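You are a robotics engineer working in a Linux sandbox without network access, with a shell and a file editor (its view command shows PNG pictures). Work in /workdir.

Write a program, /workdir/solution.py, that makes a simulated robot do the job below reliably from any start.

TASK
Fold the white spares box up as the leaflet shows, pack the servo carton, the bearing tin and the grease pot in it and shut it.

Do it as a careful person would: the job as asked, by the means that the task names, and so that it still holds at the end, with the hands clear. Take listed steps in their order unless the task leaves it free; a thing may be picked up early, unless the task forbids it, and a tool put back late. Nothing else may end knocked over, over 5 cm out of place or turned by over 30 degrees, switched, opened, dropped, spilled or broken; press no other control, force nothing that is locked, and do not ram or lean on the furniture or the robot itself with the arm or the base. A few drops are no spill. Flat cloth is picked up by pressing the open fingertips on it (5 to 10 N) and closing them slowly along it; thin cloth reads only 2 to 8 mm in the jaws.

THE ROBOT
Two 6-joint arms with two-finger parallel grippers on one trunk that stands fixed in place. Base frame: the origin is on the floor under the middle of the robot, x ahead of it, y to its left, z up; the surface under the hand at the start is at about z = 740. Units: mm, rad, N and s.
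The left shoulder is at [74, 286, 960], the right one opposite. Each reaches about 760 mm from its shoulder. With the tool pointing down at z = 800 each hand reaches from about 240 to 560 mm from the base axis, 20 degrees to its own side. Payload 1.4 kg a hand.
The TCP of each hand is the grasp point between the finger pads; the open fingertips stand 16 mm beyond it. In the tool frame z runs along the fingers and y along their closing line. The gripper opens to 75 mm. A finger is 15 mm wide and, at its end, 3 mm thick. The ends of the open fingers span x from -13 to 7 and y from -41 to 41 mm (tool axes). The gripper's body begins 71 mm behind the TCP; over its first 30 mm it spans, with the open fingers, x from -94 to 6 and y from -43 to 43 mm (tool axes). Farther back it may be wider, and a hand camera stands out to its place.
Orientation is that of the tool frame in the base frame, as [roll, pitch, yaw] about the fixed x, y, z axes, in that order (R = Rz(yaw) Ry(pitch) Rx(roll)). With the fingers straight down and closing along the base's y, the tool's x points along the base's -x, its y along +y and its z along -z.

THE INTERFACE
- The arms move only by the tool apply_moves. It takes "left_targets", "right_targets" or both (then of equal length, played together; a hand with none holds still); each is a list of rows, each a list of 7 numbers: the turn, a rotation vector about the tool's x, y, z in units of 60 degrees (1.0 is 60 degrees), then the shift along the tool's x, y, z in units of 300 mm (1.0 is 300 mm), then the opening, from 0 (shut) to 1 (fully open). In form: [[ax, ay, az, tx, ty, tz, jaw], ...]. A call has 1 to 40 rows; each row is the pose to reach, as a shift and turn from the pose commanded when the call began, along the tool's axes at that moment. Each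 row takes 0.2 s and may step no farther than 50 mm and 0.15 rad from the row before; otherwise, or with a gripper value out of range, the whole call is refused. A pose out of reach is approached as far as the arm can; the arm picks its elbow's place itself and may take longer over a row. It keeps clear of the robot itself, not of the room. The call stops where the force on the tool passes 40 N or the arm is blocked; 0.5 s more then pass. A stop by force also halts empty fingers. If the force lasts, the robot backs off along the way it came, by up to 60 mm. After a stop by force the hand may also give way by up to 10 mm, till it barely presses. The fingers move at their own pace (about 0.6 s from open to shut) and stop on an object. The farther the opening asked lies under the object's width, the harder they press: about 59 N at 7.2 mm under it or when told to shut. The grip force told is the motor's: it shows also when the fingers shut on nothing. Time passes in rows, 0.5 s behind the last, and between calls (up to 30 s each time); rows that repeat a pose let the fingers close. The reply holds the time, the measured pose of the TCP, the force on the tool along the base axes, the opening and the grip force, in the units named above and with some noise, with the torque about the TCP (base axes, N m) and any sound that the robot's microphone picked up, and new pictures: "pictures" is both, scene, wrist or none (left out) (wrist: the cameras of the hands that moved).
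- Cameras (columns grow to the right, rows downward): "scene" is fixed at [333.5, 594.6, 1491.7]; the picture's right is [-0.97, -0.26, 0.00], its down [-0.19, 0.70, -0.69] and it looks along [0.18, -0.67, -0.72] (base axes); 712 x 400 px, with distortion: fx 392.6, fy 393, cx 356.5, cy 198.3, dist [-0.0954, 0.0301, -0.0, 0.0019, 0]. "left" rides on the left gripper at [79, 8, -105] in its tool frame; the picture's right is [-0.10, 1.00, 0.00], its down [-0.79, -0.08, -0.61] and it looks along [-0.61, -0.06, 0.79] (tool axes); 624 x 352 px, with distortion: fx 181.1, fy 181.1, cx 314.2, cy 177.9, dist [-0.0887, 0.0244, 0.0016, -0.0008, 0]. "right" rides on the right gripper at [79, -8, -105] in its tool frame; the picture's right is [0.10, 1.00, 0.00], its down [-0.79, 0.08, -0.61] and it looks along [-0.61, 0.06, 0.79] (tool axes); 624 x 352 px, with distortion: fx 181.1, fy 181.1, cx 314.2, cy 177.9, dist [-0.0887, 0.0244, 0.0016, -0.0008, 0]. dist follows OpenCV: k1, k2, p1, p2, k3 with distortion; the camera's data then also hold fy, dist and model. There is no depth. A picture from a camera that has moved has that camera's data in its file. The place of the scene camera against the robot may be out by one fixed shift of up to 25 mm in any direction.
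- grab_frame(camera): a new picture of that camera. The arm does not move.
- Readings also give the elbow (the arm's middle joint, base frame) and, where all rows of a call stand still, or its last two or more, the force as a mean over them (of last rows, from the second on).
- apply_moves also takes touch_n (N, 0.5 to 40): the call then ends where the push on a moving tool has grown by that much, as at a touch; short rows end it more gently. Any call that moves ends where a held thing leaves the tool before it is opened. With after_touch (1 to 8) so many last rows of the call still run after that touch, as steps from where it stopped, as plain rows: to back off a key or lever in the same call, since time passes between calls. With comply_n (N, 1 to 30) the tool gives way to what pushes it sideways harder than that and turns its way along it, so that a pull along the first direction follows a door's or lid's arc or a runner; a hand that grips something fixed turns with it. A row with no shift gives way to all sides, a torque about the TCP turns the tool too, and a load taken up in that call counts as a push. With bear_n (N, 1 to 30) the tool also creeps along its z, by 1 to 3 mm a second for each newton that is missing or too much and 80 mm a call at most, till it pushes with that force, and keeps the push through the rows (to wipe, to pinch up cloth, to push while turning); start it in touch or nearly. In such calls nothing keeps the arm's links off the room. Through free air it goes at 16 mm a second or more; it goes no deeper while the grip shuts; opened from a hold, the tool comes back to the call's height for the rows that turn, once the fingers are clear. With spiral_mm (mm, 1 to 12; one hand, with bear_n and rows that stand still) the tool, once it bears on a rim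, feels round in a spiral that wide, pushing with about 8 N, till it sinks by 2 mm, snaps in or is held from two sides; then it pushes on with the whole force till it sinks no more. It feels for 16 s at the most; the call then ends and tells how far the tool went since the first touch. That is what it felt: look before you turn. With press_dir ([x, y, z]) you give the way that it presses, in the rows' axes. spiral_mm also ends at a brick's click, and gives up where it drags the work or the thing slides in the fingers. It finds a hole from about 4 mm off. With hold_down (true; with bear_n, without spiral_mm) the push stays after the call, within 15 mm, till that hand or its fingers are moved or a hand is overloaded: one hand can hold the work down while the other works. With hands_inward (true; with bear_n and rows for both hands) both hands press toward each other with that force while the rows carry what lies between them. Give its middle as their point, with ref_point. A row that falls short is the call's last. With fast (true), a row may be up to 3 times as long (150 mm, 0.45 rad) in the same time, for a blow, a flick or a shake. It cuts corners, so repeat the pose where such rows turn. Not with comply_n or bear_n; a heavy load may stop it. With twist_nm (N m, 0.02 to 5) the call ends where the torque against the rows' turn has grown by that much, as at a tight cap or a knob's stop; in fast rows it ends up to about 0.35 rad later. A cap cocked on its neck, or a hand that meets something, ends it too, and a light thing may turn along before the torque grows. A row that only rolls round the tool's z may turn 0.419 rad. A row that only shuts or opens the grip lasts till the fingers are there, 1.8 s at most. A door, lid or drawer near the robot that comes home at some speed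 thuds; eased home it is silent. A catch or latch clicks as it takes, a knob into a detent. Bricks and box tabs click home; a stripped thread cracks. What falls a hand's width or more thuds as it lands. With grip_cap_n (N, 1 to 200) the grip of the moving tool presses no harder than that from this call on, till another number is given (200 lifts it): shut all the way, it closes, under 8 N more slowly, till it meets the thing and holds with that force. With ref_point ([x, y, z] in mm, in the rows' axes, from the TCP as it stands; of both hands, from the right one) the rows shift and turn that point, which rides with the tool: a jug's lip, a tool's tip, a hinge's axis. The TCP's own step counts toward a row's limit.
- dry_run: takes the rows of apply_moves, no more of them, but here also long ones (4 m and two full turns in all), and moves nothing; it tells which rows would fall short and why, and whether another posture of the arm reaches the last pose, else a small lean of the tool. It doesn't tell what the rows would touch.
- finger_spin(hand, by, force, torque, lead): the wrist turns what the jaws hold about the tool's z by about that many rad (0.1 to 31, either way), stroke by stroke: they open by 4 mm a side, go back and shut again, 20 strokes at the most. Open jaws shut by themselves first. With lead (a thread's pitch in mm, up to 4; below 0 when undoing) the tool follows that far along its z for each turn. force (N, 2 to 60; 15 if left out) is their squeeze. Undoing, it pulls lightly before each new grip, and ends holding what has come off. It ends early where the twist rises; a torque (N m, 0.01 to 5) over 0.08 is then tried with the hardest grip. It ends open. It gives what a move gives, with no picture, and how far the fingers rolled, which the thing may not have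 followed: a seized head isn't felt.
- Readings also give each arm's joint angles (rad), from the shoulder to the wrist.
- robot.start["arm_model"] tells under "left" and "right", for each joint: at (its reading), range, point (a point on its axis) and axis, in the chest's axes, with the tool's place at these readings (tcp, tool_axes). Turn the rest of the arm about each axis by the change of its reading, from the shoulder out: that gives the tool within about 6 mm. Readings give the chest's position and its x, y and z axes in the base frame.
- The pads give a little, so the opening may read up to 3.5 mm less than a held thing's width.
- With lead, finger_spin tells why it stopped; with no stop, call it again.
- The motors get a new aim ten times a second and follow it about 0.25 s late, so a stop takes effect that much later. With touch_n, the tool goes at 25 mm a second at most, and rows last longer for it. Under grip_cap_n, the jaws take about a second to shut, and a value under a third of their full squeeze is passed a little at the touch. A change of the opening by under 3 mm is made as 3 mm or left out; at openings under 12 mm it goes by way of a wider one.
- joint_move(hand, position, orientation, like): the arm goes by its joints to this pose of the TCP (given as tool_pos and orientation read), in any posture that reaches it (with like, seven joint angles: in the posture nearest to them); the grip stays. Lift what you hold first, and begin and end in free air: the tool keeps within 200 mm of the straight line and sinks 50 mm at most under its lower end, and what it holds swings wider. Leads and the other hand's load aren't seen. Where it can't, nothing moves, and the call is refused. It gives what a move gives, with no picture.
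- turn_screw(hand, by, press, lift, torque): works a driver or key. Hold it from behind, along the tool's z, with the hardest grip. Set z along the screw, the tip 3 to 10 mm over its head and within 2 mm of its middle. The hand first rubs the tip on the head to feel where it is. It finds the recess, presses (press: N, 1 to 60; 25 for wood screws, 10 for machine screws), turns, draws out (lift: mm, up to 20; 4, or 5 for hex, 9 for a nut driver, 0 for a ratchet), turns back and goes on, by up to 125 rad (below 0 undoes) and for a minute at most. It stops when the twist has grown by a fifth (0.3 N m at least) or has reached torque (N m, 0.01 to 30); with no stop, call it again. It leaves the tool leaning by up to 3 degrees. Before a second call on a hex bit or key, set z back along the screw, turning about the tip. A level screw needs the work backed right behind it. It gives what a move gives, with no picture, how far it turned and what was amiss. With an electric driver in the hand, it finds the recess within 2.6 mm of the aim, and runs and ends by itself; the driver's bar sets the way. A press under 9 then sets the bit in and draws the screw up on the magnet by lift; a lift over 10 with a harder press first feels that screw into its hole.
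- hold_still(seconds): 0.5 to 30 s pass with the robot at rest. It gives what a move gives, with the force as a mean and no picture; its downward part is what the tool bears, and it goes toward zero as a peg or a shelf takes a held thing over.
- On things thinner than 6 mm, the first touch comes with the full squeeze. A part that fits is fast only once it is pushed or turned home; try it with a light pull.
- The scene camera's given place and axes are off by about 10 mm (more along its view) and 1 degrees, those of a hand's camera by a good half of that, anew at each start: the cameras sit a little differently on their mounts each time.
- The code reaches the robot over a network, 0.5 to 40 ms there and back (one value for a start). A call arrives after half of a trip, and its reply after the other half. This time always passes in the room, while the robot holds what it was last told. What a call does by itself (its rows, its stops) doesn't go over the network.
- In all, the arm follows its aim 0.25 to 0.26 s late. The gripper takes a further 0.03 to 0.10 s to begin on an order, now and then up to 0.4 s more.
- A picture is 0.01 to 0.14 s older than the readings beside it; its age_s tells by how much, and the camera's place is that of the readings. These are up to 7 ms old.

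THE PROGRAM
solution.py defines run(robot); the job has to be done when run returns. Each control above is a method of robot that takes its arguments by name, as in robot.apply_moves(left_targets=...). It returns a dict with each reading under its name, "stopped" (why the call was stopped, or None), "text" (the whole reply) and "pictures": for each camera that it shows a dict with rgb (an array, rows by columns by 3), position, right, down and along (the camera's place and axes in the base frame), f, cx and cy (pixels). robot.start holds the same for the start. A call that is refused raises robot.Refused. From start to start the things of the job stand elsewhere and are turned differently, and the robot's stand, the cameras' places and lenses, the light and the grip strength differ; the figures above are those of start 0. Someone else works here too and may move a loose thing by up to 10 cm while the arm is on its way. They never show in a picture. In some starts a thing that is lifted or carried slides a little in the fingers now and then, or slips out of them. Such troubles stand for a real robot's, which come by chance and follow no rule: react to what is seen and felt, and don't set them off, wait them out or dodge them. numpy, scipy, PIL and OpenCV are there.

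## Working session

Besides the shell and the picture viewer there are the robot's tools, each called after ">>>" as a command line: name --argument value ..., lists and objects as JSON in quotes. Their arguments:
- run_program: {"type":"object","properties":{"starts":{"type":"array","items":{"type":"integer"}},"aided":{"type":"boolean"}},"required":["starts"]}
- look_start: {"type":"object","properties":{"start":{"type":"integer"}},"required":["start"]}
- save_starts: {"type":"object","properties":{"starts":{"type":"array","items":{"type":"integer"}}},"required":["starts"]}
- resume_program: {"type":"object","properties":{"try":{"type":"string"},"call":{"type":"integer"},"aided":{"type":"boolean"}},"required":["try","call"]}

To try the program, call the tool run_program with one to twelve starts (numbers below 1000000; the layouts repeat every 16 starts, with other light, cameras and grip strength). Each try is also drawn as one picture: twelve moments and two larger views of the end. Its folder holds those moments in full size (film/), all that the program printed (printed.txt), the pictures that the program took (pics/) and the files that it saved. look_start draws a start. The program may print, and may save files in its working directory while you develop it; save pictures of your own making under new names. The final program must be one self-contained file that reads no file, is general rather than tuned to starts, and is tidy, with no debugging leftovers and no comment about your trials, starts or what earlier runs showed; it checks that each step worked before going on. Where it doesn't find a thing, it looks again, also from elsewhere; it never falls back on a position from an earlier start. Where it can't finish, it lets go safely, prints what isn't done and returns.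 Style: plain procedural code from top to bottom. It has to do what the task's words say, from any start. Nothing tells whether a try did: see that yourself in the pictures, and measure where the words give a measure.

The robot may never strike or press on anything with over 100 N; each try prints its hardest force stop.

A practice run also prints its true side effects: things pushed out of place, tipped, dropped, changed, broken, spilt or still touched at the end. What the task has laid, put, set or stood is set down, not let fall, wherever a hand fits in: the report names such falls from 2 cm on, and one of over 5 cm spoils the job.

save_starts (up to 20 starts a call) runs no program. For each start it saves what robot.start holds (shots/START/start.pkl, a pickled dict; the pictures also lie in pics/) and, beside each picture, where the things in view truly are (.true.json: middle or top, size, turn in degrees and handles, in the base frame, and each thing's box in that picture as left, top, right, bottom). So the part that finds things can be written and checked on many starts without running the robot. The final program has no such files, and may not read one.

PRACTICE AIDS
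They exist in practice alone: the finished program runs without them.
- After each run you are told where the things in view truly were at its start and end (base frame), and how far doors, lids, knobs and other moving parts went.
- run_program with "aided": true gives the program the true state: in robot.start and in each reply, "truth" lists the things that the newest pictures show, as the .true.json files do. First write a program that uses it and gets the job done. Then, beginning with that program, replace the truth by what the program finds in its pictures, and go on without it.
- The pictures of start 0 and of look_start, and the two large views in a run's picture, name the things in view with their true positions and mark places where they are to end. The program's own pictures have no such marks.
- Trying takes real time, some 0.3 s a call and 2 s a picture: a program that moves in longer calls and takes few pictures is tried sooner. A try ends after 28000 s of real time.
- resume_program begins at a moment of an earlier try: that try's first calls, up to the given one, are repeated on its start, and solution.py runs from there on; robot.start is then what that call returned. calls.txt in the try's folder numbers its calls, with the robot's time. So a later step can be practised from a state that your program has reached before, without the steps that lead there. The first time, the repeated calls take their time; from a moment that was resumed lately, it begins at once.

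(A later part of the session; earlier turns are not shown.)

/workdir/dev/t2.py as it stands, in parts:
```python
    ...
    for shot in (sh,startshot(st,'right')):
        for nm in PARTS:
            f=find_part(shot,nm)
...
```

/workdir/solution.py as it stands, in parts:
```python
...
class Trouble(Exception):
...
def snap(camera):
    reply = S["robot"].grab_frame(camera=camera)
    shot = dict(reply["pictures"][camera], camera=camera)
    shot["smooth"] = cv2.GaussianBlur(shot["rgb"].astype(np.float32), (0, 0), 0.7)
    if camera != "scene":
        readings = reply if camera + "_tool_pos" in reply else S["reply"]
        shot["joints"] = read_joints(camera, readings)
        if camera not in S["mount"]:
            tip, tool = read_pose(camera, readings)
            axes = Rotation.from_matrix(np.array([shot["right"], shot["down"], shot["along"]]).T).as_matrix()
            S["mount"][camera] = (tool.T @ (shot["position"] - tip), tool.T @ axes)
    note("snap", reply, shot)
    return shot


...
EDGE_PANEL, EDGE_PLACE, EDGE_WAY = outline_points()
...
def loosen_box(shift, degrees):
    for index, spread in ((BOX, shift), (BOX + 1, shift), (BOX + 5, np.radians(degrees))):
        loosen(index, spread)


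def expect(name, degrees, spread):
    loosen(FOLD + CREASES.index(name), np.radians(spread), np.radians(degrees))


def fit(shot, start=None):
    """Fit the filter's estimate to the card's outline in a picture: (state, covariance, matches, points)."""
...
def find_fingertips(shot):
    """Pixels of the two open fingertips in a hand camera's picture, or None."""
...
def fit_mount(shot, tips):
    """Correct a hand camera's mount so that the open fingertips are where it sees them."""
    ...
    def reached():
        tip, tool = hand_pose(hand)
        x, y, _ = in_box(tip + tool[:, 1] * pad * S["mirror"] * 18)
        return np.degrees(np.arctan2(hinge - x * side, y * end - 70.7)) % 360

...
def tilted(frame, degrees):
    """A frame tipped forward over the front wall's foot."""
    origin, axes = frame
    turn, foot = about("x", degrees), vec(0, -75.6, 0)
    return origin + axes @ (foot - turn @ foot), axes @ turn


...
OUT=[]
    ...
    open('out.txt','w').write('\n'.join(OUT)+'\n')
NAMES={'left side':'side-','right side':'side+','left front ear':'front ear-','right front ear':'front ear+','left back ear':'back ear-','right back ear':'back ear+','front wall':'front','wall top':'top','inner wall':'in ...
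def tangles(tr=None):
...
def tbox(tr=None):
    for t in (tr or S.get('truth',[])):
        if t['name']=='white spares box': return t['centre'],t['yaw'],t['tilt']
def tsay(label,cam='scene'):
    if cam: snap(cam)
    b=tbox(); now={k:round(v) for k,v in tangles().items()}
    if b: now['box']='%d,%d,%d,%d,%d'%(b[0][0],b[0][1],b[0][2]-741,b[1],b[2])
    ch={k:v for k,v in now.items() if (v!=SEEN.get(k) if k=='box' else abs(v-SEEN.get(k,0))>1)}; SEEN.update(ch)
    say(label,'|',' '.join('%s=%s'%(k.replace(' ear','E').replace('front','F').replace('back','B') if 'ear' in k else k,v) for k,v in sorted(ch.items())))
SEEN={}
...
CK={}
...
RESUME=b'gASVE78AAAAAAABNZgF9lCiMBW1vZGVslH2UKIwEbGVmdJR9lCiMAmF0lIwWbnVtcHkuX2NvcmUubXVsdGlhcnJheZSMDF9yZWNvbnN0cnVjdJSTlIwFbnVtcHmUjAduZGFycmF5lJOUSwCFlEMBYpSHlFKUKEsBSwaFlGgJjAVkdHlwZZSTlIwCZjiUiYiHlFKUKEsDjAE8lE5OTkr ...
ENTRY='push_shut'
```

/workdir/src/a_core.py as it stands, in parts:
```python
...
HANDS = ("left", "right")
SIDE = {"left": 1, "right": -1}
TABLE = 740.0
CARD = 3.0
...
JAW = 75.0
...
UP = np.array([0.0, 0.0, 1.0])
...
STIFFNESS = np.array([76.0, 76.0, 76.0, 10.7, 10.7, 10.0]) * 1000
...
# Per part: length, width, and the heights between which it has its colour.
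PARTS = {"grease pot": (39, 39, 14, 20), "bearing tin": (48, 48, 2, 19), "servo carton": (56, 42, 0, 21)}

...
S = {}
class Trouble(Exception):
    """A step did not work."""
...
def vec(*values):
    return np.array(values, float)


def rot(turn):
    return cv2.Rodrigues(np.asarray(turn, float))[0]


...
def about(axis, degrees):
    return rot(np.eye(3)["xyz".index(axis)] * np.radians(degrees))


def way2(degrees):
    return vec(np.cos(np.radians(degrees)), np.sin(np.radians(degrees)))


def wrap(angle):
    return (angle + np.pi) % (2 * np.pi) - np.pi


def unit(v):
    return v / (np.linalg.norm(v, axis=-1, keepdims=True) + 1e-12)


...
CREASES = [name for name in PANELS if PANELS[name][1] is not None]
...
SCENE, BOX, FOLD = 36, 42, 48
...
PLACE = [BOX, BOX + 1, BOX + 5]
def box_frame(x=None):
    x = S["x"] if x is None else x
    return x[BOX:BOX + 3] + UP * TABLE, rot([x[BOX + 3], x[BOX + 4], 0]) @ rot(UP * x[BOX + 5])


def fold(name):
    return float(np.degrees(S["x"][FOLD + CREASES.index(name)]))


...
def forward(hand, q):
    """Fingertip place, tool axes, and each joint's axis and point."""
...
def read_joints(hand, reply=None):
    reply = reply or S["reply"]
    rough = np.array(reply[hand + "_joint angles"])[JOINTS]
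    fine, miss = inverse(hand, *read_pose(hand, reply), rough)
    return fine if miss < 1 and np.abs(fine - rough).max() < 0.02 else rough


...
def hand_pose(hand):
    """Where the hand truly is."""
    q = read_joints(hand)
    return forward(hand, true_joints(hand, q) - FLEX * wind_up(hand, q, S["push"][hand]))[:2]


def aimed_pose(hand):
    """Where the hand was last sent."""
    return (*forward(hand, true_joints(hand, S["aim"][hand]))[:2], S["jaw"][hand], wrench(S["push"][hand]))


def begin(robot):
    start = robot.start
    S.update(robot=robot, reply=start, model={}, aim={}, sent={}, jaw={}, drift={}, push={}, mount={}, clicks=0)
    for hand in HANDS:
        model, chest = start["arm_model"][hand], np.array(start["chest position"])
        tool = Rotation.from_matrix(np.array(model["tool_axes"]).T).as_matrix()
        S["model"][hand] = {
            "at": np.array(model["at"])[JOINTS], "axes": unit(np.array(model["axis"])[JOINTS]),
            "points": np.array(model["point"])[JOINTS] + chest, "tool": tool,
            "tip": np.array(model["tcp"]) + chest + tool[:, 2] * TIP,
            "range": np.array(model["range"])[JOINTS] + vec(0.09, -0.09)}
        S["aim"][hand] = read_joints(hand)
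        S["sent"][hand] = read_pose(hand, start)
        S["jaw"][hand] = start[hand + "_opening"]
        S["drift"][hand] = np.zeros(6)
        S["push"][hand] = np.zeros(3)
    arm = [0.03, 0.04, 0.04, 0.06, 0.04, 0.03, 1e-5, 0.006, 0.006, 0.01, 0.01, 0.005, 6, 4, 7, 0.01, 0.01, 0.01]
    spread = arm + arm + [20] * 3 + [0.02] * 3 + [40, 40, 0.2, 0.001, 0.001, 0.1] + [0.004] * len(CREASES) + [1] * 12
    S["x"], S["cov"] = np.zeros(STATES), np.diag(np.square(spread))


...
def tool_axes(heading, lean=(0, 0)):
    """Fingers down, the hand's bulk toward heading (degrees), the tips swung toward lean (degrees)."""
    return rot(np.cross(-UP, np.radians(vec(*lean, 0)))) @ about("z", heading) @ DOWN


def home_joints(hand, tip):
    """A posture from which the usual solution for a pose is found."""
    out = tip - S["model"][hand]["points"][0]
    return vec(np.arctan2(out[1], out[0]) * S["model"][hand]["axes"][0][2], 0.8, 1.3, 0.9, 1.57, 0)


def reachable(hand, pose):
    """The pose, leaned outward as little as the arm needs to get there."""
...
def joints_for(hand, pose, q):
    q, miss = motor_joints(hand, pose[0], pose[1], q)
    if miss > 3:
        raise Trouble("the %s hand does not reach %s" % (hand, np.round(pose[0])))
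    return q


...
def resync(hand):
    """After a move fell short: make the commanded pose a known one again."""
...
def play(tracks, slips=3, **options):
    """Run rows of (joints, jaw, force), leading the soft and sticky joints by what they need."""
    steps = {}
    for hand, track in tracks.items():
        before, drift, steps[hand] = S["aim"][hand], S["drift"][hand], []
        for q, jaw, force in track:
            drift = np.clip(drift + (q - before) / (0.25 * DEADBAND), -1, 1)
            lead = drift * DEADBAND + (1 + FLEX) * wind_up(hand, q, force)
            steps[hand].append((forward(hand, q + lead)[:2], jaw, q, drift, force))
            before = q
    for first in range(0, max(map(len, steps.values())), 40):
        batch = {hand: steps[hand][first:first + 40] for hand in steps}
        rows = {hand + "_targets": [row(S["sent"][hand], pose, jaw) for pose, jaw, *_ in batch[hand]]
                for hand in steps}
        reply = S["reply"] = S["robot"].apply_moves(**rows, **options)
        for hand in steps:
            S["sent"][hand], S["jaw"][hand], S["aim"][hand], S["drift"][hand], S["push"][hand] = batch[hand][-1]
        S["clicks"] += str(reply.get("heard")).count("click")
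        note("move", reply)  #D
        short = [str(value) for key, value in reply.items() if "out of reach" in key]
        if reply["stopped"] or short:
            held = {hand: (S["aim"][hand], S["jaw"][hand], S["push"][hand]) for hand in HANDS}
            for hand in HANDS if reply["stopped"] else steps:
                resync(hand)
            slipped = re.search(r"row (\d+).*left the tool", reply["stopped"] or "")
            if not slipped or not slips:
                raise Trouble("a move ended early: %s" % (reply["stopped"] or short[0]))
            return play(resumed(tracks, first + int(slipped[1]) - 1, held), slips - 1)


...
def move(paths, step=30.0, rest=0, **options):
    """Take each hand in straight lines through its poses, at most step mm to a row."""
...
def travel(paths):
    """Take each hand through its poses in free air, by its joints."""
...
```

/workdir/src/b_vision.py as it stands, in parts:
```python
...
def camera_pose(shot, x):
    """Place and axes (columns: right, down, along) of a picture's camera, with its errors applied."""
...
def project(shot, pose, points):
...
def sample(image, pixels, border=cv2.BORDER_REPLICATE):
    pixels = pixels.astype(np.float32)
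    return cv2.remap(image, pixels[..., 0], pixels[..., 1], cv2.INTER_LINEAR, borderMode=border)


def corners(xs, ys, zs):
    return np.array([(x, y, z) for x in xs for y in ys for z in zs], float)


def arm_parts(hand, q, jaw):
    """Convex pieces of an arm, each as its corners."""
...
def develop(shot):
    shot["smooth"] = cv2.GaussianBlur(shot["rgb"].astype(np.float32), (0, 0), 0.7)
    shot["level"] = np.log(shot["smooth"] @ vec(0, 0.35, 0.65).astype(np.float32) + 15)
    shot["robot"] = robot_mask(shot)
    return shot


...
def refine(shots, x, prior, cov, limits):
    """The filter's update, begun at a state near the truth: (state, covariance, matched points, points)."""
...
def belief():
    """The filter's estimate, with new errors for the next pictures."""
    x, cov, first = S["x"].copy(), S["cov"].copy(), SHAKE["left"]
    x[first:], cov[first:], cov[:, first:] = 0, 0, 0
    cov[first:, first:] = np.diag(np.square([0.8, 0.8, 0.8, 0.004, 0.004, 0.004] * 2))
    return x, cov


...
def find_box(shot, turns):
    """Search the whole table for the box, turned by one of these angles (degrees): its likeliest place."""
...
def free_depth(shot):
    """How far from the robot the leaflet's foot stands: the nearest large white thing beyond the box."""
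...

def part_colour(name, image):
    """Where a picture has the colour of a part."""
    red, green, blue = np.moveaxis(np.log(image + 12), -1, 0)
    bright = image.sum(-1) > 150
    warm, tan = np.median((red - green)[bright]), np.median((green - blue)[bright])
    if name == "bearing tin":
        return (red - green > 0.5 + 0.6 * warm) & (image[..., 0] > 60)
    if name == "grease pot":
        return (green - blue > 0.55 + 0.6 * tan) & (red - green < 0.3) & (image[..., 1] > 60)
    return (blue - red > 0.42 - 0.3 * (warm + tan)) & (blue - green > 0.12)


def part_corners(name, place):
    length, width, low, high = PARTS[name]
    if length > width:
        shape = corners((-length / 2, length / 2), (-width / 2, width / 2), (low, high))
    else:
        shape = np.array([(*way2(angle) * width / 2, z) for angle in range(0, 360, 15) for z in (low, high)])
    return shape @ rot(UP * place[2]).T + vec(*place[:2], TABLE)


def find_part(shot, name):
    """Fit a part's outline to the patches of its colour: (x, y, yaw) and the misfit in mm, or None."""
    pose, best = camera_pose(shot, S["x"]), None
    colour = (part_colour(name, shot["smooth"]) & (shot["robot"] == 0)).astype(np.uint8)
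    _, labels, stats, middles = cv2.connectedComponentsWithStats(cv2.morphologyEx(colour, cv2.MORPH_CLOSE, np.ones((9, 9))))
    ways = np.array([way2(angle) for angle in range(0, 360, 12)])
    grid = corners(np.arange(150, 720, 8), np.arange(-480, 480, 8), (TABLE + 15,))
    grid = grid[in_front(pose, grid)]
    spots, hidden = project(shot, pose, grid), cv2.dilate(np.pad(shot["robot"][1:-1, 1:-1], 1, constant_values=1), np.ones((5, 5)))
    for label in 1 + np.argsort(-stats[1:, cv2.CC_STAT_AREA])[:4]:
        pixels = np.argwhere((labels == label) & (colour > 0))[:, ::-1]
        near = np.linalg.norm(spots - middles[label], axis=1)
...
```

View /workdir/pics/a.png

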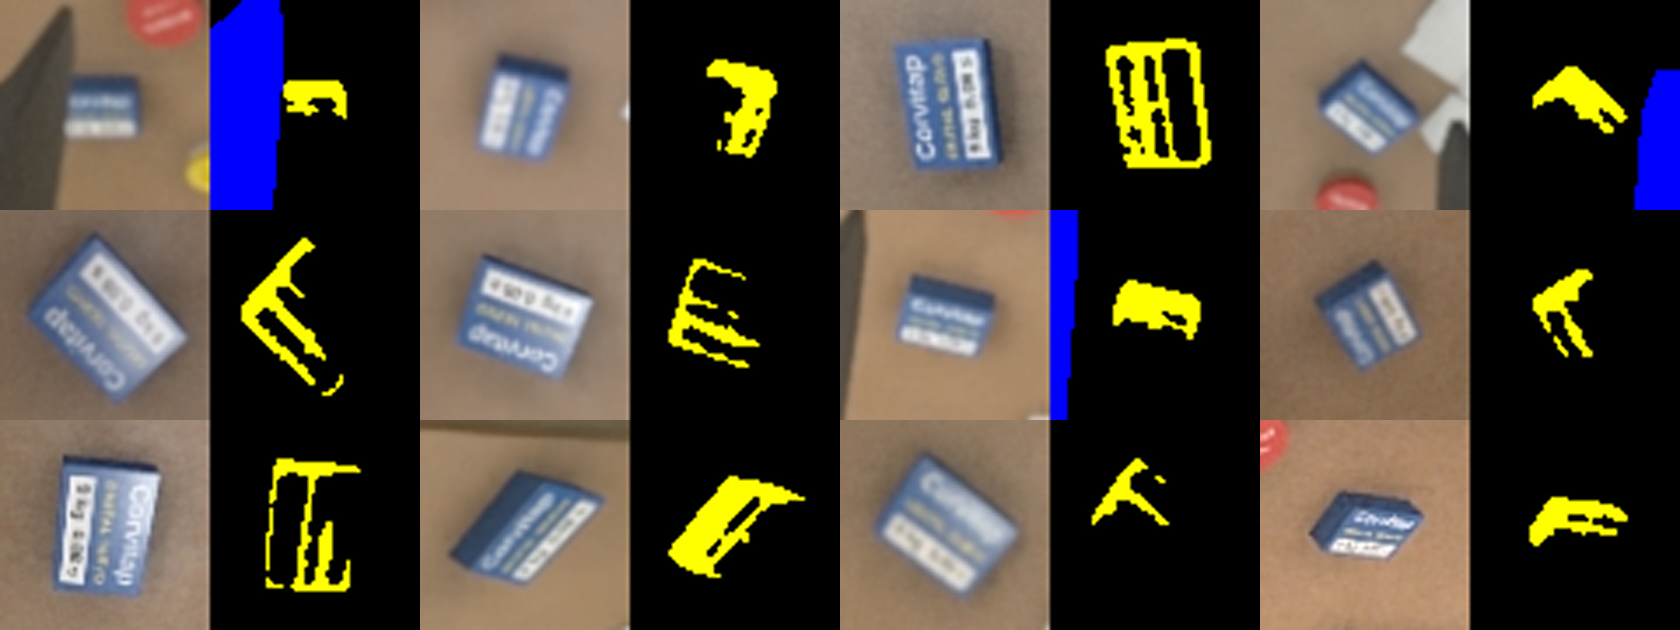

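```bash
cd /workdir/src && python - <<'E'
s=open('b_vision.py').read()
a=s.index('def part_colour('); b=s.index('def part_corners(')
s=s[:a]+'''def learn_white(shot):
    """Take a camera's colour cast from the flat blank."""
    origin, axes = box_frame()
    points = origin + corners(range(-70, 71, 20), range(-160, 250, 20), (CARD,)) @ axes.T
    pixels = project(shot, camera_pose(shot, S["x"]), points)[None]
    colours = sample(shot["smooth"], pixels)[sample(1 - shot["robot"], pixels, cv2.BORDER_CONSTANT) > 0]
    S["white"][shot["camera"]] = np.median(colours, 0) / 200


def part_colour(shot, name):
    """Where a picture has the colour of a part."""
    red, green, blue = np.moveaxis(np.log(shot["smooth"] / S["white"][shot["camera"]] + 12), -1, 0)
    if name == "bearing tin":
        return (red - green > 0.55) & (red - green > 2 * (green - blue))
    if name == "grease pot":
        return (green - blue > 0.6) & (green - blue > 2.5 * (red - green))
    return (blue - red > 0.17) & (blue - green > 0.04)


'''+s[b:]
s=s.replace('part_colour(name, shot["smooth"])','part_colour(shot, name)')
open('b_vision.py','w').write(s)
s=open('a_core.py').read()
s=s.replace("mount={}, clicks=0)","mount={}, white={}, clicks=0)")
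open('a_core.py','w').write(s)
s=open('../dev/t2.py').read()
s=s.replace("        for nm in PARTS:","        learn_white(shot)\n        for nm in PARTS:")
open('../dev/t2.py','w').write(s)
E
cd ../dev; python t2.py 2>&1 | cut -d'|' -f2,3
```

```text
 (-1,1 e1.6) (0,-4 e2.3) (-1,-2 3 e4.6) | (-44,2 e0.7) (-22,0 e1.7) - 
 (2,6 e1.9) - - | (28,7 e4.0) (20,4 e1.2) (5,15 -4 e0.8) 
 (1,2 e0.5) (3,-10 e2.0) (2,0 -2 e2.7) | (3,10 e0.5) (-1,7 e0.7) (5,5 -2 e2.0) 
 (0,4 e0.8) (0,-10 e2.6) (0,-2 0 e3.3) | (13,-1 e1.5) - (14,7 3 e3.1) 
 (0,4 e0.6) (1,-4 e2.5) (0,0 9 e2.9) | (1,1 e0.6) (10,-4 e1.0) (6,-1 -1 e2.3) 
 (1,3 e0.6) (2,-6 e2.4) - | (-14,4 e1.8) (-11,0 e0.9) (-12,0 0 e0.5) 
 (1,3 e0.7) (1,5 e1.6) - | - - (7,38 1 e1.4) 
 (0,3 e1.2) - - | (3,27 e1.3) - (8,32 -4 e3.1) 
 (-2,4 e0.9) (0,-5 e3.6) (-2,-4 0 e4.5) | (14,-1 e2.4) (10,0 e0.7) (9,0 0 e1.3) 
 (0,3 e0.6) (2,-8 e3.0) (0,-3 10 e3.6) | (-1,3 e1.0) (0,1 e0.9) (-2,0 -7 e2.9) 
 (4,5 e1.7) (6,-7 e2.5) - | (-31,-7 e1.7) (-23,-3 e3.5) (-19,-3 0 e3.2) 
 - - - | - (8,34 e1.4) (5,35 -6 e3.7) 
 (0,2 e1.7) (3,-7 e2.6) (2,-2 -2 e3.2) | (-7,-1 e0.4) (-7,2 e1.7) (-3,7 -1 e1.4) 
 (1,1 e0.5) (2,3 e1.3) - | - (-38,24 e2.5) (-40,16 5 e2.5) 
 - - - | (-24,-9 e2.0) (-23,-15 e1.2) (-25,-9 1 e0.8) 
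 (-10,0 e0.8) (-8,-16 e3.6) (-6,-6 3 e3.7) | (-8,2 e1.7) (0,8 e2.0) (-4,6 -2 e3.0) 
```

```bash
cd /workdir/src && sed -i 's/"bearing tin": (48, 48, 2, 19)/"bearing tin": (48, 48, 13, 19)/' a_core.py && cat > c_poses.py <<'E'


# ---------------------------------------------------------- poses about the box
# These are given in the box frame with x away from the robot while the box lies flat.  Where
# the lid points to the right, everything is mirrored and the hands change roles.

def plan_frame(place=None):
    x, y, yaw = S["x"][PLACE] if place is None else place
    return vec(x, y, TABLE), rot(UP * yaw) @ np.diag([S["mirror"], 1, 1])


def placed(tip, tool, jaw, force=(0, 0, 0), frame=None):
    origin, axes = frame or plan_frame()
    return origin + axes @ tip, axes @ tool * vec(1, S["mirror"], 1), jaw, axes @ vec(*force)


def at(x, y, z, heading, lean=(0, 0), jaw=0.0, force=(0, 0, 0), pad=0, frame=None):
    """A hand's pose; with pad (1 or -1) the place is that of one finger."""
    tool = tool_axes(heading, lean)
    return placed(vec(x, y, z) - tool[:, 1] * pad * jaw / 2, tool, jaw, force, frame)


def fingers(hand, pad=0):
    """Where a hand's fingertips are in the box frame; with pad, one of them."""
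    (tip, tool), (origin, axes) = hand_pose(hand), plan_frame()
    return (tip + tool[:, 1] * pad * S["mirror"] * opening(hand) / 2 - origin) @ axes


def opening(hand):
    return S["reply"][hand + "_opening"]


def panel(name, side):
    """The name of the far (1) or near (-1) one of a pair of panels."""
    return name + ("+" if side * S["mirror"] > 0 else "-")


def table_place(x, y, degrees):
    """A place for the box, mirrored if need be."""
    return vec(x, y * S["mirror"], np.radians(90 + (degrees - 90) * S["mirror"]))


def way_to(goal, start=None):
    change = goal - (S["x"][PLACE] if start is None else start)
    return vec(*change[:2], wrap(change[2]))


def lies_at(goal, shift, degrees):
    change = way_to(goal)
    return np.hypot(*change[:2]) < shift and abs(change[2]) < np.radians(degrees)


def bearing(hand, point):
    """The direction (degrees) and distance of a point from an arm's foot."""
    out = point[:2] - S["model"][hand]["points"][0, :2]
    return np.degrees(np.arctan2(out[1], out[0])), np.linalg.norm(out)


def over(hand, x, y, z, turn=0.0, lean=(0, 0), jaw=JAW):
    """A pose over a point of the table that comes easily to the arm."""
    return vec(x, y, TABLE + z), tool_axes(bearing(hand, vec(x, y))[0] + turn, lean), jaw, np.zeros(3)


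def raised(pose, height, jaw=None):
    """The pose at another height over the table, with no force."""
    return vec(*pose[0][:2], TABLE + height), pose[1], pose[2] if jaw is None else jaw, np.zeros(3)


def park(*hands):
    travel({hand: [over(hand, 330, 340 * SIDE[hand], 170)] for hand in hands})


def lift_off(*hands, height=85):
    """Stop pushing and go straight up."""
    move({hand: [(*aimed_pose(hand)[:3], np.zeros(3)), raised(aimed_pose(hand), height)] for hand in hands})


def let_go(hand, height=85):
    move({hand: [(*aimed_pose(hand)[:2], 30, np.zeros(3))]}, rest=2, grip_cap_n=200)
    lift_off(hand, height=height)


def withdraw():
    """Whatever the hands were doing: slacken, open them a little and take them up."""
    for hand in HANDS:
        for _ in range(2):
            try:
                tip, tool = hand_pose(hand)
                move({hand: [(tip, tool, min(opening(hand) + 14, JAW), np.zeros(3))]}, rest=2, grip_cap_n=200)
                lift_off(hand, height=max(tip[2] - TABLE + 45, 125))
                break
            except Trouble:
                resync(hand)


def hold(hand, x, y, heading, lean):
    """Press a flat panel to the table with closed fingers."""
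    pose = at(x, y, CARD + 1, heading, lean, 0, (0, 0, -16))
    travel({hand: [raised(pose, 85)]})
    move({hand: [raised(pose, 10), raised(pose, -3), raised(pose, -4), pose]})


def steer(hand, poses, within=4.0, tries=3):
    """Follow poses against a load, adding the force that each miss shows to be lacking."""
    extra = np.zeros(3)
    for tip, tool, jaw, force in poses:
        for _ in range(tries):
            move({hand: [(tip, tool, jaw, force + extra)]}, step=8, rest=1)
            miss = tip - hand_pose(hand)[0]
            now, _, axes, points = forward(hand, S["aim"][hand])
            levers = np.cross(axes, now - points)
            tsay("  miss %s F%s j%.0f" % (ints(miss @ plan_frame()[1]), ints((force + extra) @ plan_frame()[1]), opening(hand)))  #D
            extra = extra + 0.8 * np.linalg.solve(levers.T @ (levers / STIFFNESS[:, None]), miss)
            extra *= min(1.0, 5 / (np.linalg.norm(extra) + 1e-9))
            if np.linalg.norm(miss) < within:
                break


# ------------------------------------------------------- looking and checking

def viewpoint(hand, higher=0):
    """The pose from which a hand looks at the box in the present stage of the job."""
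    lid_hand, front_hand = {
        "body": ((10, 150, 120, 0, (0, -12)), (10, -150, 125, 0, (0, 12))),
        "lid": ((20, 230, 120, 0, (0, -12)), (10, -110, 125, 0, (0, 12))),
        "open": ((-40, 330, 200, 0, (0, -15)), (20, -110, 135, 0, (0, 12))),
        "turned": ((-170, -10, 170, 75, (12, 0)), (170, -30, 170, 90, (-12, 0)))}[S["stage"]]
    pose = at(*(lid_hand if hand == S["hands"][0] else front_hand), JAW)
    return raised(pose, pose[0][2] - TABLE + higher)


def matched(found):
    return found[2] > max(100, 0.42 * found[3])


def observe():
    """Take both hands back and find how the box lies and is folded; look from farther off if it is not there."""
    loosen_box(3, 1.5)
    for higher in (0, 90):
        travel({hand: [viewpoint(hand, higher)] for hand in HANDS})
        shots = [snap(camera) for camera in HANDS + ("scene",) * (higher > 0)]
        found = fit(shots)
        if not matched(found):
            loosen_box(60, 20)
            found = max([fit(shots, find_box(shot, range(-45, 46, 5))) for shot in shots], key=lambda found: found[2])
        found = judge(found)  #D
        if matched(found):
            S["x"], S["cov"] = found[:2]
            return
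        for name in CREASES:
            expect(name, fold(name), 10 * (fold(name) > 10 or "ear" not in name))
    raise Trouble("the box was not found again")


def persist(aim, done, step, *arguments, tries=5):
    """Repeat a step until the pictures show that its aim is reached."""
    S["tag"] = aim  #D
    for _ in range(tries):
        if done():
            return checkpoint(aim)  #D
            return
        try:
            step(*arguments)
        except (Trouble, S["robot"].Refused) as trouble:
            print("While trying to %s: %s" % (aim, trouble))
            mishap(trouble)  #D
            withdraw()
            loosen_box(15, 5)
        observe()
    if not done():
        raise Trouble("could not " + aim)
    checkpoint(aim)  #D
E
cat > d_ready.py <<'E'


# --------------------------------------------------------------- getting ready

def measure(shot):
    """Learn a camera's and its arm's errors from a picture of the flat blank."""
    fresh = shot["camera"] not in S["white"]
    tips = find_fingertips(shot) if fresh and shot["camera"] != "scene" else None
    if tips is not None:
        fit_mount(shot, tips)
    for searching in (True,) if fresh else (False, True):
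        prior, cov = belief()
        start = prior.copy()
        if searching:
            start[PLACE] = find_box(shot, range(-44, 45, 4) if S["white"] else range(-180, 180, 4))
        if searching and (not fresh or np.abs(start - prior)[PLACE].max() > 55):
            prior[PLACE] = start[PLACE]
            cov[PLACE, PLACE] += np.square([60, 60, 0.3])
        x, cov, matches, points = refine([shot], start, prior, cov, (24, 16, 10, 6, 4, 3, 3))
        note("fit", None, x=x); say("  measure", shot["camera"][0], searching, tips is not None, matches, points, ints(x[PLACE] * (1, 1, 57.3)))  #D
        if matches > max(60, 0.55 * points):
            S["x"], S["cov"] = x, cov
            if fresh:
                learn_white(shot)
            return True
    return False


def find_blank(robot):
    """Find the flat blank in the scene camera's picture, and plan where to work on it."""
    shot = develop(dict(robot.start["pictures"]["scene"], camera="scene", jaws={hand: opening(hand) for hand in HANDS},
                        joints={hand: read_joints(hand) for hand in HANDS}))
    for hand in HANDS:
        resync(hand)
    if not measure(shot):
        park(*HANDS)
        shot = snap("scene")
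        if not measure(shot):
            raise Trouble("the flat box was not found")
    S["mirror"] = 1 if np.cos(S["x"][BOX + 5]) > 0 else -1
    S["hands"], S["stage"] = HANDS[::S["mirror"]], "body"
    nearest, farthest = blank_points(S["x"][PLACE])[:, 0].min(), free_depth(shot)
    S["body place"] = table_place(min(max(380, nearest + 100), 405, farthest - 180), 30, 20)
    S["lid place"] = table_place(min(max(385, nearest + 100), 405, farthest - 150), -60, 0)
    S["shut place"] = table_place(min(420, farthest - 105), -10, -80)
    say("plan", ints(vec(nearest, farthest)), [ints(S[k + " place"] * (1, 1, 57.3)) for k in ("body", "lid", "shut")])  #D


def blank_points(place):
    """Points all over the flat blank, lying at a place."""
    points = np.vstack([EDGE_PLACE, corners((-45, 0, 45), range(-140, 260, 40), (0,))])
    return (points @ rot(UP * place[2]).T)[:, :2] + place[:2]


def meet_blank():
    """Let both hand cameras find the blank."""
    for higher in (30, 80, 130):
        middle = blank_points(S["x"][PLACE]).mean(0)
        travel({hand: [over(hand, max(middle[0], 350), middle[1] + 150 * SIDE[hand], 130 + higher)] for hand in HANDS})
        if all([measure(shot) for shot in [snap(hand) for hand in HANDS]]):
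            return
    raise Trouble("the hand cameras do not find the flat box")


def survey(views):
    """Look at the flat blank from some sides, to learn where the hands truly are."""
    for hand, other in (HANDS, HANDS[::-1]):
        park(other)
        for x, y, z, turn, lean in views:
            side, (box_x, box_y) = SIDE[hand], S["x"][PLACE[:2]]
            travel({hand: [over(hand, max(box_x, 350) + x, box_y + y * side, z, turn * side, (0, lean * side))]})
            measure(snap(hand))


def drag_blank():
    """Slide the flat blank to its place with a fingertip of each hand on it."""
    start, change, spots = S["x"][PLACE], way_to(S["body place"]), {}
    for hand, y in zip(S["hands"], (200, -155)):
        middle = at(0, y, 0, 0, frame=plan_frame(start + change / 2))[0]
        spots[hand] = (np.clip(400 - middle[0], -55, 55), y)

    def pose(hand, share, z, force=0.0, pull=0.0):
        point, ahead = (at(*spots[hand], z, 0, frame=plan_frame(start + f * change))[0] for f in (share, share + 0.01))
        return (*over(hand, *point[:2], z, jaw=0)[:3], pull * unit(ahead - point) - force * UP)

    travel({hand: [pose(hand, 0, 60)] for hand in HANDS})
    move({hand: [pose(hand, 0, 10), pose(hand, 0, CARD - 2, 6)] for hand in HANDS}, rest=1)
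    move({hand: [pose(hand, f, CARD - 2, 6, 2.5) for f in (0.03, 0.25, 0.5, 0.75, 1)] for hand in HANDS}, step=14, rest=1)
    lift_off(*HANDS, height=60)
    S["x"][PLACE] = start + change
    loosen_box(12, 4)


def settle_blank():
    """Bring the blank to its place, and finish measuring the arms there."""
    for _ in range(5):
        if lies_at(S["body place"], 14, 4):
            survey([(-10, 0, 150, 0, 0), (40, 20, 70, 40, 0), (-20, -50, 70, -50, -15), (20, 40, 90, 70, -20)])
        if lies_at(S["body place"], 18, 5):
            S["cov"][:BOX], S["cov"][:, :BOX] = 0, 0
            S["cov"][range(BOX), range(BOX)] = 1e-10
            return
        try:
            drag_blank()
        except Trouble as trouble:
            mishap(trouble)  #D
            withdraw()
        meet_blank()
    raise Trouble("could not move the flat box to where the hands reach it")


# -------------------------------------------------------------- the three parts

def find_parts(names):
    """Look over the table with the right hand until these parts are found."""
    missing = list(names)
    for x, y in ((420, -230), (340, -140), (480, -320), (480, -110), (330, -330), (400, 20)):
        travel({"right": [over("right", x, y, 195)]})
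        shot = snap("right")
        for name in list(missing):
            found = find_part(shot, name)
            if found is not None:
                S["parts"][name] = found[0]
                missing.remove(name)
                spotted(name, found)  #D
        if not missing:
            return
    raise Trouble("the %s was not found" % missing[0])


def inside(name, margin=0.0):
    """Whether a part lies on the box's floor, clear of where the wings and the flap go."""
    origin, axes = plan_frame()
    x, y, _ = ((part_corners(name, S["parts"][name]) - origin) @ axes).T
    return np.abs(x).max() < 81 + margin and -54 - margin < y.min() and y.max() < 68 + margin


def grasp_for(name):
    """The pose round a part that comes easily to the arm and keeps clear of the chest and of other things."""
    x, y, yaw = S["parts"][name]
    length, width = PARTS[name][:2]
    ahead, boxed = bearing("right", vec(x, y))[0], S["stage"] == "turned" and inside(name, 25)
    others = np.vstack([part_corners(other, place) for other, place in S["parts"].items() if other != name])[:, :2]
    if S["stage"] == "turned":
        origin, axes = plan_frame()
        walls = EDGE_PLACE[EDGE_PANEL == 0] * vec(1, 0.95, 1) @ axes.T + origin
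        others = np.vstack([others, walls[:, :2]])
    turns = np.arange(-90, 91, 15) if length == width else (np.degrees(yaw) - ahead + 90) % 180 - vec(270, 90, -90)
    options = []
    for turn in turns[np.abs(turns) < 104]:
        for lean in (0, 12, 24)[:1 if x > 330 else 3]:
            pose = reachable("right", over("right", x, y, 4 + CARD * boxed, turn, -lean * way2(ahead + turn), width + (14 if boxed else 22)))
            q = joints_for("right", pose, home_joints("right", pose[0]))
            solid = np.vstack(arm_parts("right", q, pose[2])[:5])
            chest = np.maximum(solid[:, 0] - 160, solid[:, 2] - 872).min()
            spots = (pose[0] + corners((5, -8, -20, -40)[:3 + boxed], (-pose[2] / 2 - 3, pose[2] / 2 + 3), (0,)) @ pose[1].T)[:, :2]
            room = np.linalg.norm(spots[:, None] - others, axis=2).min()
            cost = abs(turn) / 90 + lean / 20 + 12 * abs(pose[1][2, 1]) + max(28 - chest, 0) / 3 + max(12 - room, 0) / 2
            options.append((cost, pose))
    return min(options, key=lambda option: option[0])[1]


def carry_part(name, point, heading, height):
    """Pick a part up, carry it just high enough and set it down at a point."""
    hand, width = "right", PARTS[name][1]
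    for _ in range(4):
        before = S["parts"][name]
        travel({hand: [raised(grasp_for(name), 115, JAW), raised(grasp_for(name), 75, JAW)]})
        found = find_part(snap(hand), name)
        if found is None:
            find_parts([name])
            continue
        S["parts"][name] = found[0]
        spotted(name, found)  #D
        if np.hypot(*(found[0] - before)[:2]) < 15:
            break
    tip, tool, jaw, _ = grasp = grasp_for(name)
    move({hand: [raised(grasp, 58), raised(grasp, 20), (tip, tool, jaw, -1.5 * UP)]}, step=20)
    move({hand: [(tip, tool, 0, -UP)]}, rest=5, grip_cap_n=30)
    low, held = hand_pose(hand)[0][2] - TABLE, opening(hand)
    say("  grasp", name, held, low, ints(hand_pose(hand)[0] - tip))  #D
    if abs(held - width + 1) > 5:
        raise Trouble("the fingers did not get the " + name)
    goal = (point + UP * low, about("z", heading - np.degrees(np.arctan2(-tool[1, 0], -tool[0, 0]))) @ tool, 0, -3 * UP)
    move({hand: [raised(grasp, low + height, 0), raised(goal, low + height), raised(goal, low + 12), goal]}, step=25, rest=1, slips=0)
    if opening(hand) < held - 6:
        raise Trouble("the %s slipped out" % name)
    move({hand: [(*goal[:2], held + 11, -UP)]}, rest=2, grip_cap_n=200)
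    lift_off(hand, height=height + 30)
    S["parts"][name] = vec(*point[:2], np.radians(heading))


def needed_room():
    """Points of the table that the box will pass over."""
    stops = [S["x"][PLACE], S["body place"], S["lid place"]] if S["stage"] == "body" else [S["x"][PLACE]]
    places = [a + f * way_to(b, a) for a, b in zip(stops, stops[1:]) for f in np.linspace(0, 1, 7)]
    body = [S[key][:2] + radius * way2(angle) for key in ("lid place", "shut place")
            for angle in range(0, 360, 10) for radius in (40, 90, 130)]
    return np.vstack([blank_points(place) for place in places + [S["shut place"]]] + [body])


def well_placed(point, room, margin):
    reach = bearing("right", point)[1]
    return point[0] > 320 - margin and reach < 485 + margin and np.linalg.norm(room - point[:2], axis=1).min() > 72 - margin


def put_aside(name):
    """Move a part to the nearest spot that the box will not cover and that the hand reaches well."""
    room, here = needed_room(), S["parts"][name][:2]
    others = np.array([place[:2] for other, place in S["parts"].items() if other != name])
    spots = [spot[:2] for spot in corners(range(330, 580, 10), range(-385, -150, 10), (0,))
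             if well_placed(spot, room, 0) and np.linalg.norm(others - spot[:2], axis=1).min() > 76]
    if not spots:
        raise Trouble("there is no free spot for the " + name)
    spot = min(spots, key=lambda spot: np.linalg.norm(spot - here))
    carry_part(name, vec(*spot, TABLE), bearing("right", spot)[0], 62 if S["stage"] == "turned" else 29)


def clear_table():
    """Move the parts out of the way of the folding."""
    park("left")
    for _ in range(7):
        find_parts(PARTS)
        room = needed_room()
        names = [name for name in PARTS if not well_placed(S["parts"][name], room, 12)]
        if not names:
            return
        try:
            for name in sorted(names, key=lambda name: S["parts"][name][1]):
                put_aside(name)
        except Trouble as trouble:
            print("While moving the parts aside:", trouble)
            mishap(trouble)  #D
            withdraw()
    raise Trouble("could not move the parts out of the way")


def check_packing():
    """Look into the box, and then over the table for what is not in it."""
    travel({"right": [at(15 * S["mirror"], 30, 150, 90 + 15 * S["mirror"], (0, 10), JAW)]})
    shot = snap("right")
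    found = {name: find_part(shot, name) for name in PARTS}
    S["parts"].update({name: part[0] for name, part in found.items() if part is not None})
    [spotted(name, part) for name, part in found.items() if part is not None]  #D
    if None in found.values():
        find_parts([name for name in PARTS if found[name] is None])


def pack():
    park("left")
    check_packing()
    for name, x, y in (("grease pot", 0, -22), ("bearing tin", -42, 20), ("servo carton", 42, 20)):
        if not inside(name):
            if not inside(name, 25) and not well_placed(S["parts"][name], np.zeros((1, 2)), 25):
                put_aside(name)
            carry_part(name, at(x * S["mirror"], y, CARD, 0)[0], np.degrees(S["x"][BOX + 5]) + 90, 62)
    check_packing()
E
cat > e_fold.py <<'E'


# -------------------------------------------------------------- folding the body

def nip(hand, crease, way, length, heading, lean):
    """Raise a flat panel a little: one finger presses behind its crease, the other grips its cut edge and tips it up."""
    way, axes = vec(*way, 0), plan_frame()[1]
    spin = np.cross(axes @ way, UP)

    def pose(inner, tilt, width, jaw, z=CARD, down=0.0, lift=0.0):
        c, s = way2(tilt)
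        tip, tool, _, _ = at(*(vec(*crease, z + s * width / 2) + way * (inner + c * width / 2)), heading, lean)
        return tip, rot(spin * np.radians(tilt)) @ tool, jaw, np.r_[-UP * down, spin * c * width / 2 * (down + 2 * lift)]

    inner = length + 8 - JAW
    travel({hand: [raised(pose(inner, -2, JAW, JAW), 75)]})
    move({hand: [pose(inner, -2, JAW, JAW, 12), pose(inner, -2, JAW, JAW), pose(inner, -2.3, JAW, JAW, CARD, 16, -6)]})
    move({hand: [pose(inner, -2.3, JAW - 8, 0, CARD, 16, -6)]}, rest=4, grip_cap_n=6)
    move({hand: [pose(inner, -2.3, JAW - 8, 0, CARD, 25, -6)]})
    move({hand: [pose(inner, -2.3, JAW - 8, 0, CARD, 25, -6)]}, rest=1, grip_cap_n=15)
    width = opening(hand)
    inner = min((fingers(hand, pad) - vec(*crease, 0)) @ way for pad in (-1, 1))
    tsay("  shut w%.1f in%.1f F%s" % (width, inner, ints(S["reply"][hand + "_force"] @ axes)))  #D
    if width > length:
        edges = [length * way2(degrees) + vec(width - length, -CARD) for degrees in (15, 30, 44)]
        move({hand: [pose(inner, np.degrees(np.arctan2(up, out)), np.hypot(up, out), 0, CARD, 25, 5) for out, up in edges]}, step=6)
        tsay("  up w%.1f" % opening(hand))  #D
    move({hand: [(*aimed_pose(hand)[:2], JAW, np.zeros(3))]}, grip_cap_n=200)
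    lift_off(hand, height=75)


def bend_over(hand, other, name, crease, way, length, heading, lean, moment, end, seconds=0):
    """Get under a panel's raised edge and bend it to an angle from which it springs back to about upright."""
    way, lever, angle = vec(*way, 0), length - 15, fold(name)
    edge, below = length * way2(angle) - vec(0, 3)

    def pose(out, z, inward=0.0, up=0.0):
        return at(*(vec(*crease, z) + way * out), heading, lean, 0, UP * up - way * inward)

    def finger():
        place = fingers(hand) - vec(*crease, 0)
        return place @ way, place[2]

    def spot(degrees):
        c, s = way2(degrees)
        if degrees < 90:
            return off + length * c, max(length * s - np.interp(degrees, (72, 90), (below, 15)), 3)
        return off + lever * c, lever * s + 1.5 - 1.5 * c

    def push(degrees, effort):
        c, s = way2(degrees)
        reach, along = np.interp(degrees, (75, 95), (length, lever)), np.interp(degrees, (35, 70), (2.5, 0.7))
        return effort / reach * vec(s, c) + along * vec(c, -s)

    def go(goal):
        tip, tool, jaw, force = aimed_pose(other)
        move({hand: [goal], other: [(tip, tool, jaw, force[:3] * UP - goal[3] * vec(0.5, 0.5, 0))]}, step=8, rest=1)

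    expect(name, 0.6 * (end - 12), 35)
    travel({hand: [pose(max(edge, 0) + 16, 75)]})
    move({hand: [pose(max(edge, 0) + 16, 3), pose(edge, 3, 2.5)]}, step=10, rest=1)
    off = np.clip(finger()[0] - edge, -3, 7)
    tsay("  touch %s off %.1f" % (ints(finger()), off))  #D
    effort, aim, lift = 0.45 * moment, angle, 0.0
    for _ in range(20):
        aim = min(max(angle + 18, aim), end)
        go(pose(*spot(aim), *push((angle + aim) / 2, effort) + vec(0, lift)))
        out, z = finger() - vec(off, 0)
        angle = np.degrees(max(np.arccos(np.clip(out / length, -1, 1)) * (out > 0), np.arctan2(z - 1.5, out) % (2 * np.pi)))
        tsay("  aim %.0f m%.0f l%.1f got %.0f %s" % (aim, effort, lift, angle, ints([out, z])))  #D
        if angle > end - 6 or np.hypot(out, z) > length + 4:
            break
        if 30 < angle < 70:
            below = np.clip(length * way2(angle)[1] - z, 9, 16)
        effort = np.clip(effort + 1.6 * (aim - angle - 4), 0.3 * moment, 1.5 * moment)
        lift = np.clip(lift + 0.2 * (spot(aim)[1] - z), -3, 4) if angle < 60 else lift / 2
    if seconds:
        S["robot"].hold_still(seconds=seconds)
    go(pose(*spot(min(angle, end))))
    move({hand: [pose(*spot(a)) for a in (130, 90) if a < angle]
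          + [pose(spot(min(angle, 60))[0] + 8, spot(min(angle, 90))[1]), pose(edge + 8 if angle < 90 else off + 28, 80)]}, step=10)
    travel({hand: [viewpoint(hand)]})
    lift_off(other)


def fold_side(side):
    hand, other = S["hands"][::side]
    name, crease, way, heading = panel("side", side), (91.5 * side, 0), (side, 0), -90 * side
    if fold(name) < 13:
        expect(name, 17, 15)
        nip(hand, crease, way, 50.5, heading, (0, -10 if side > 0 else 15))
    else:
        hold(other, -55 * side, -15 * side, -70, (14 * side, 12 * side))
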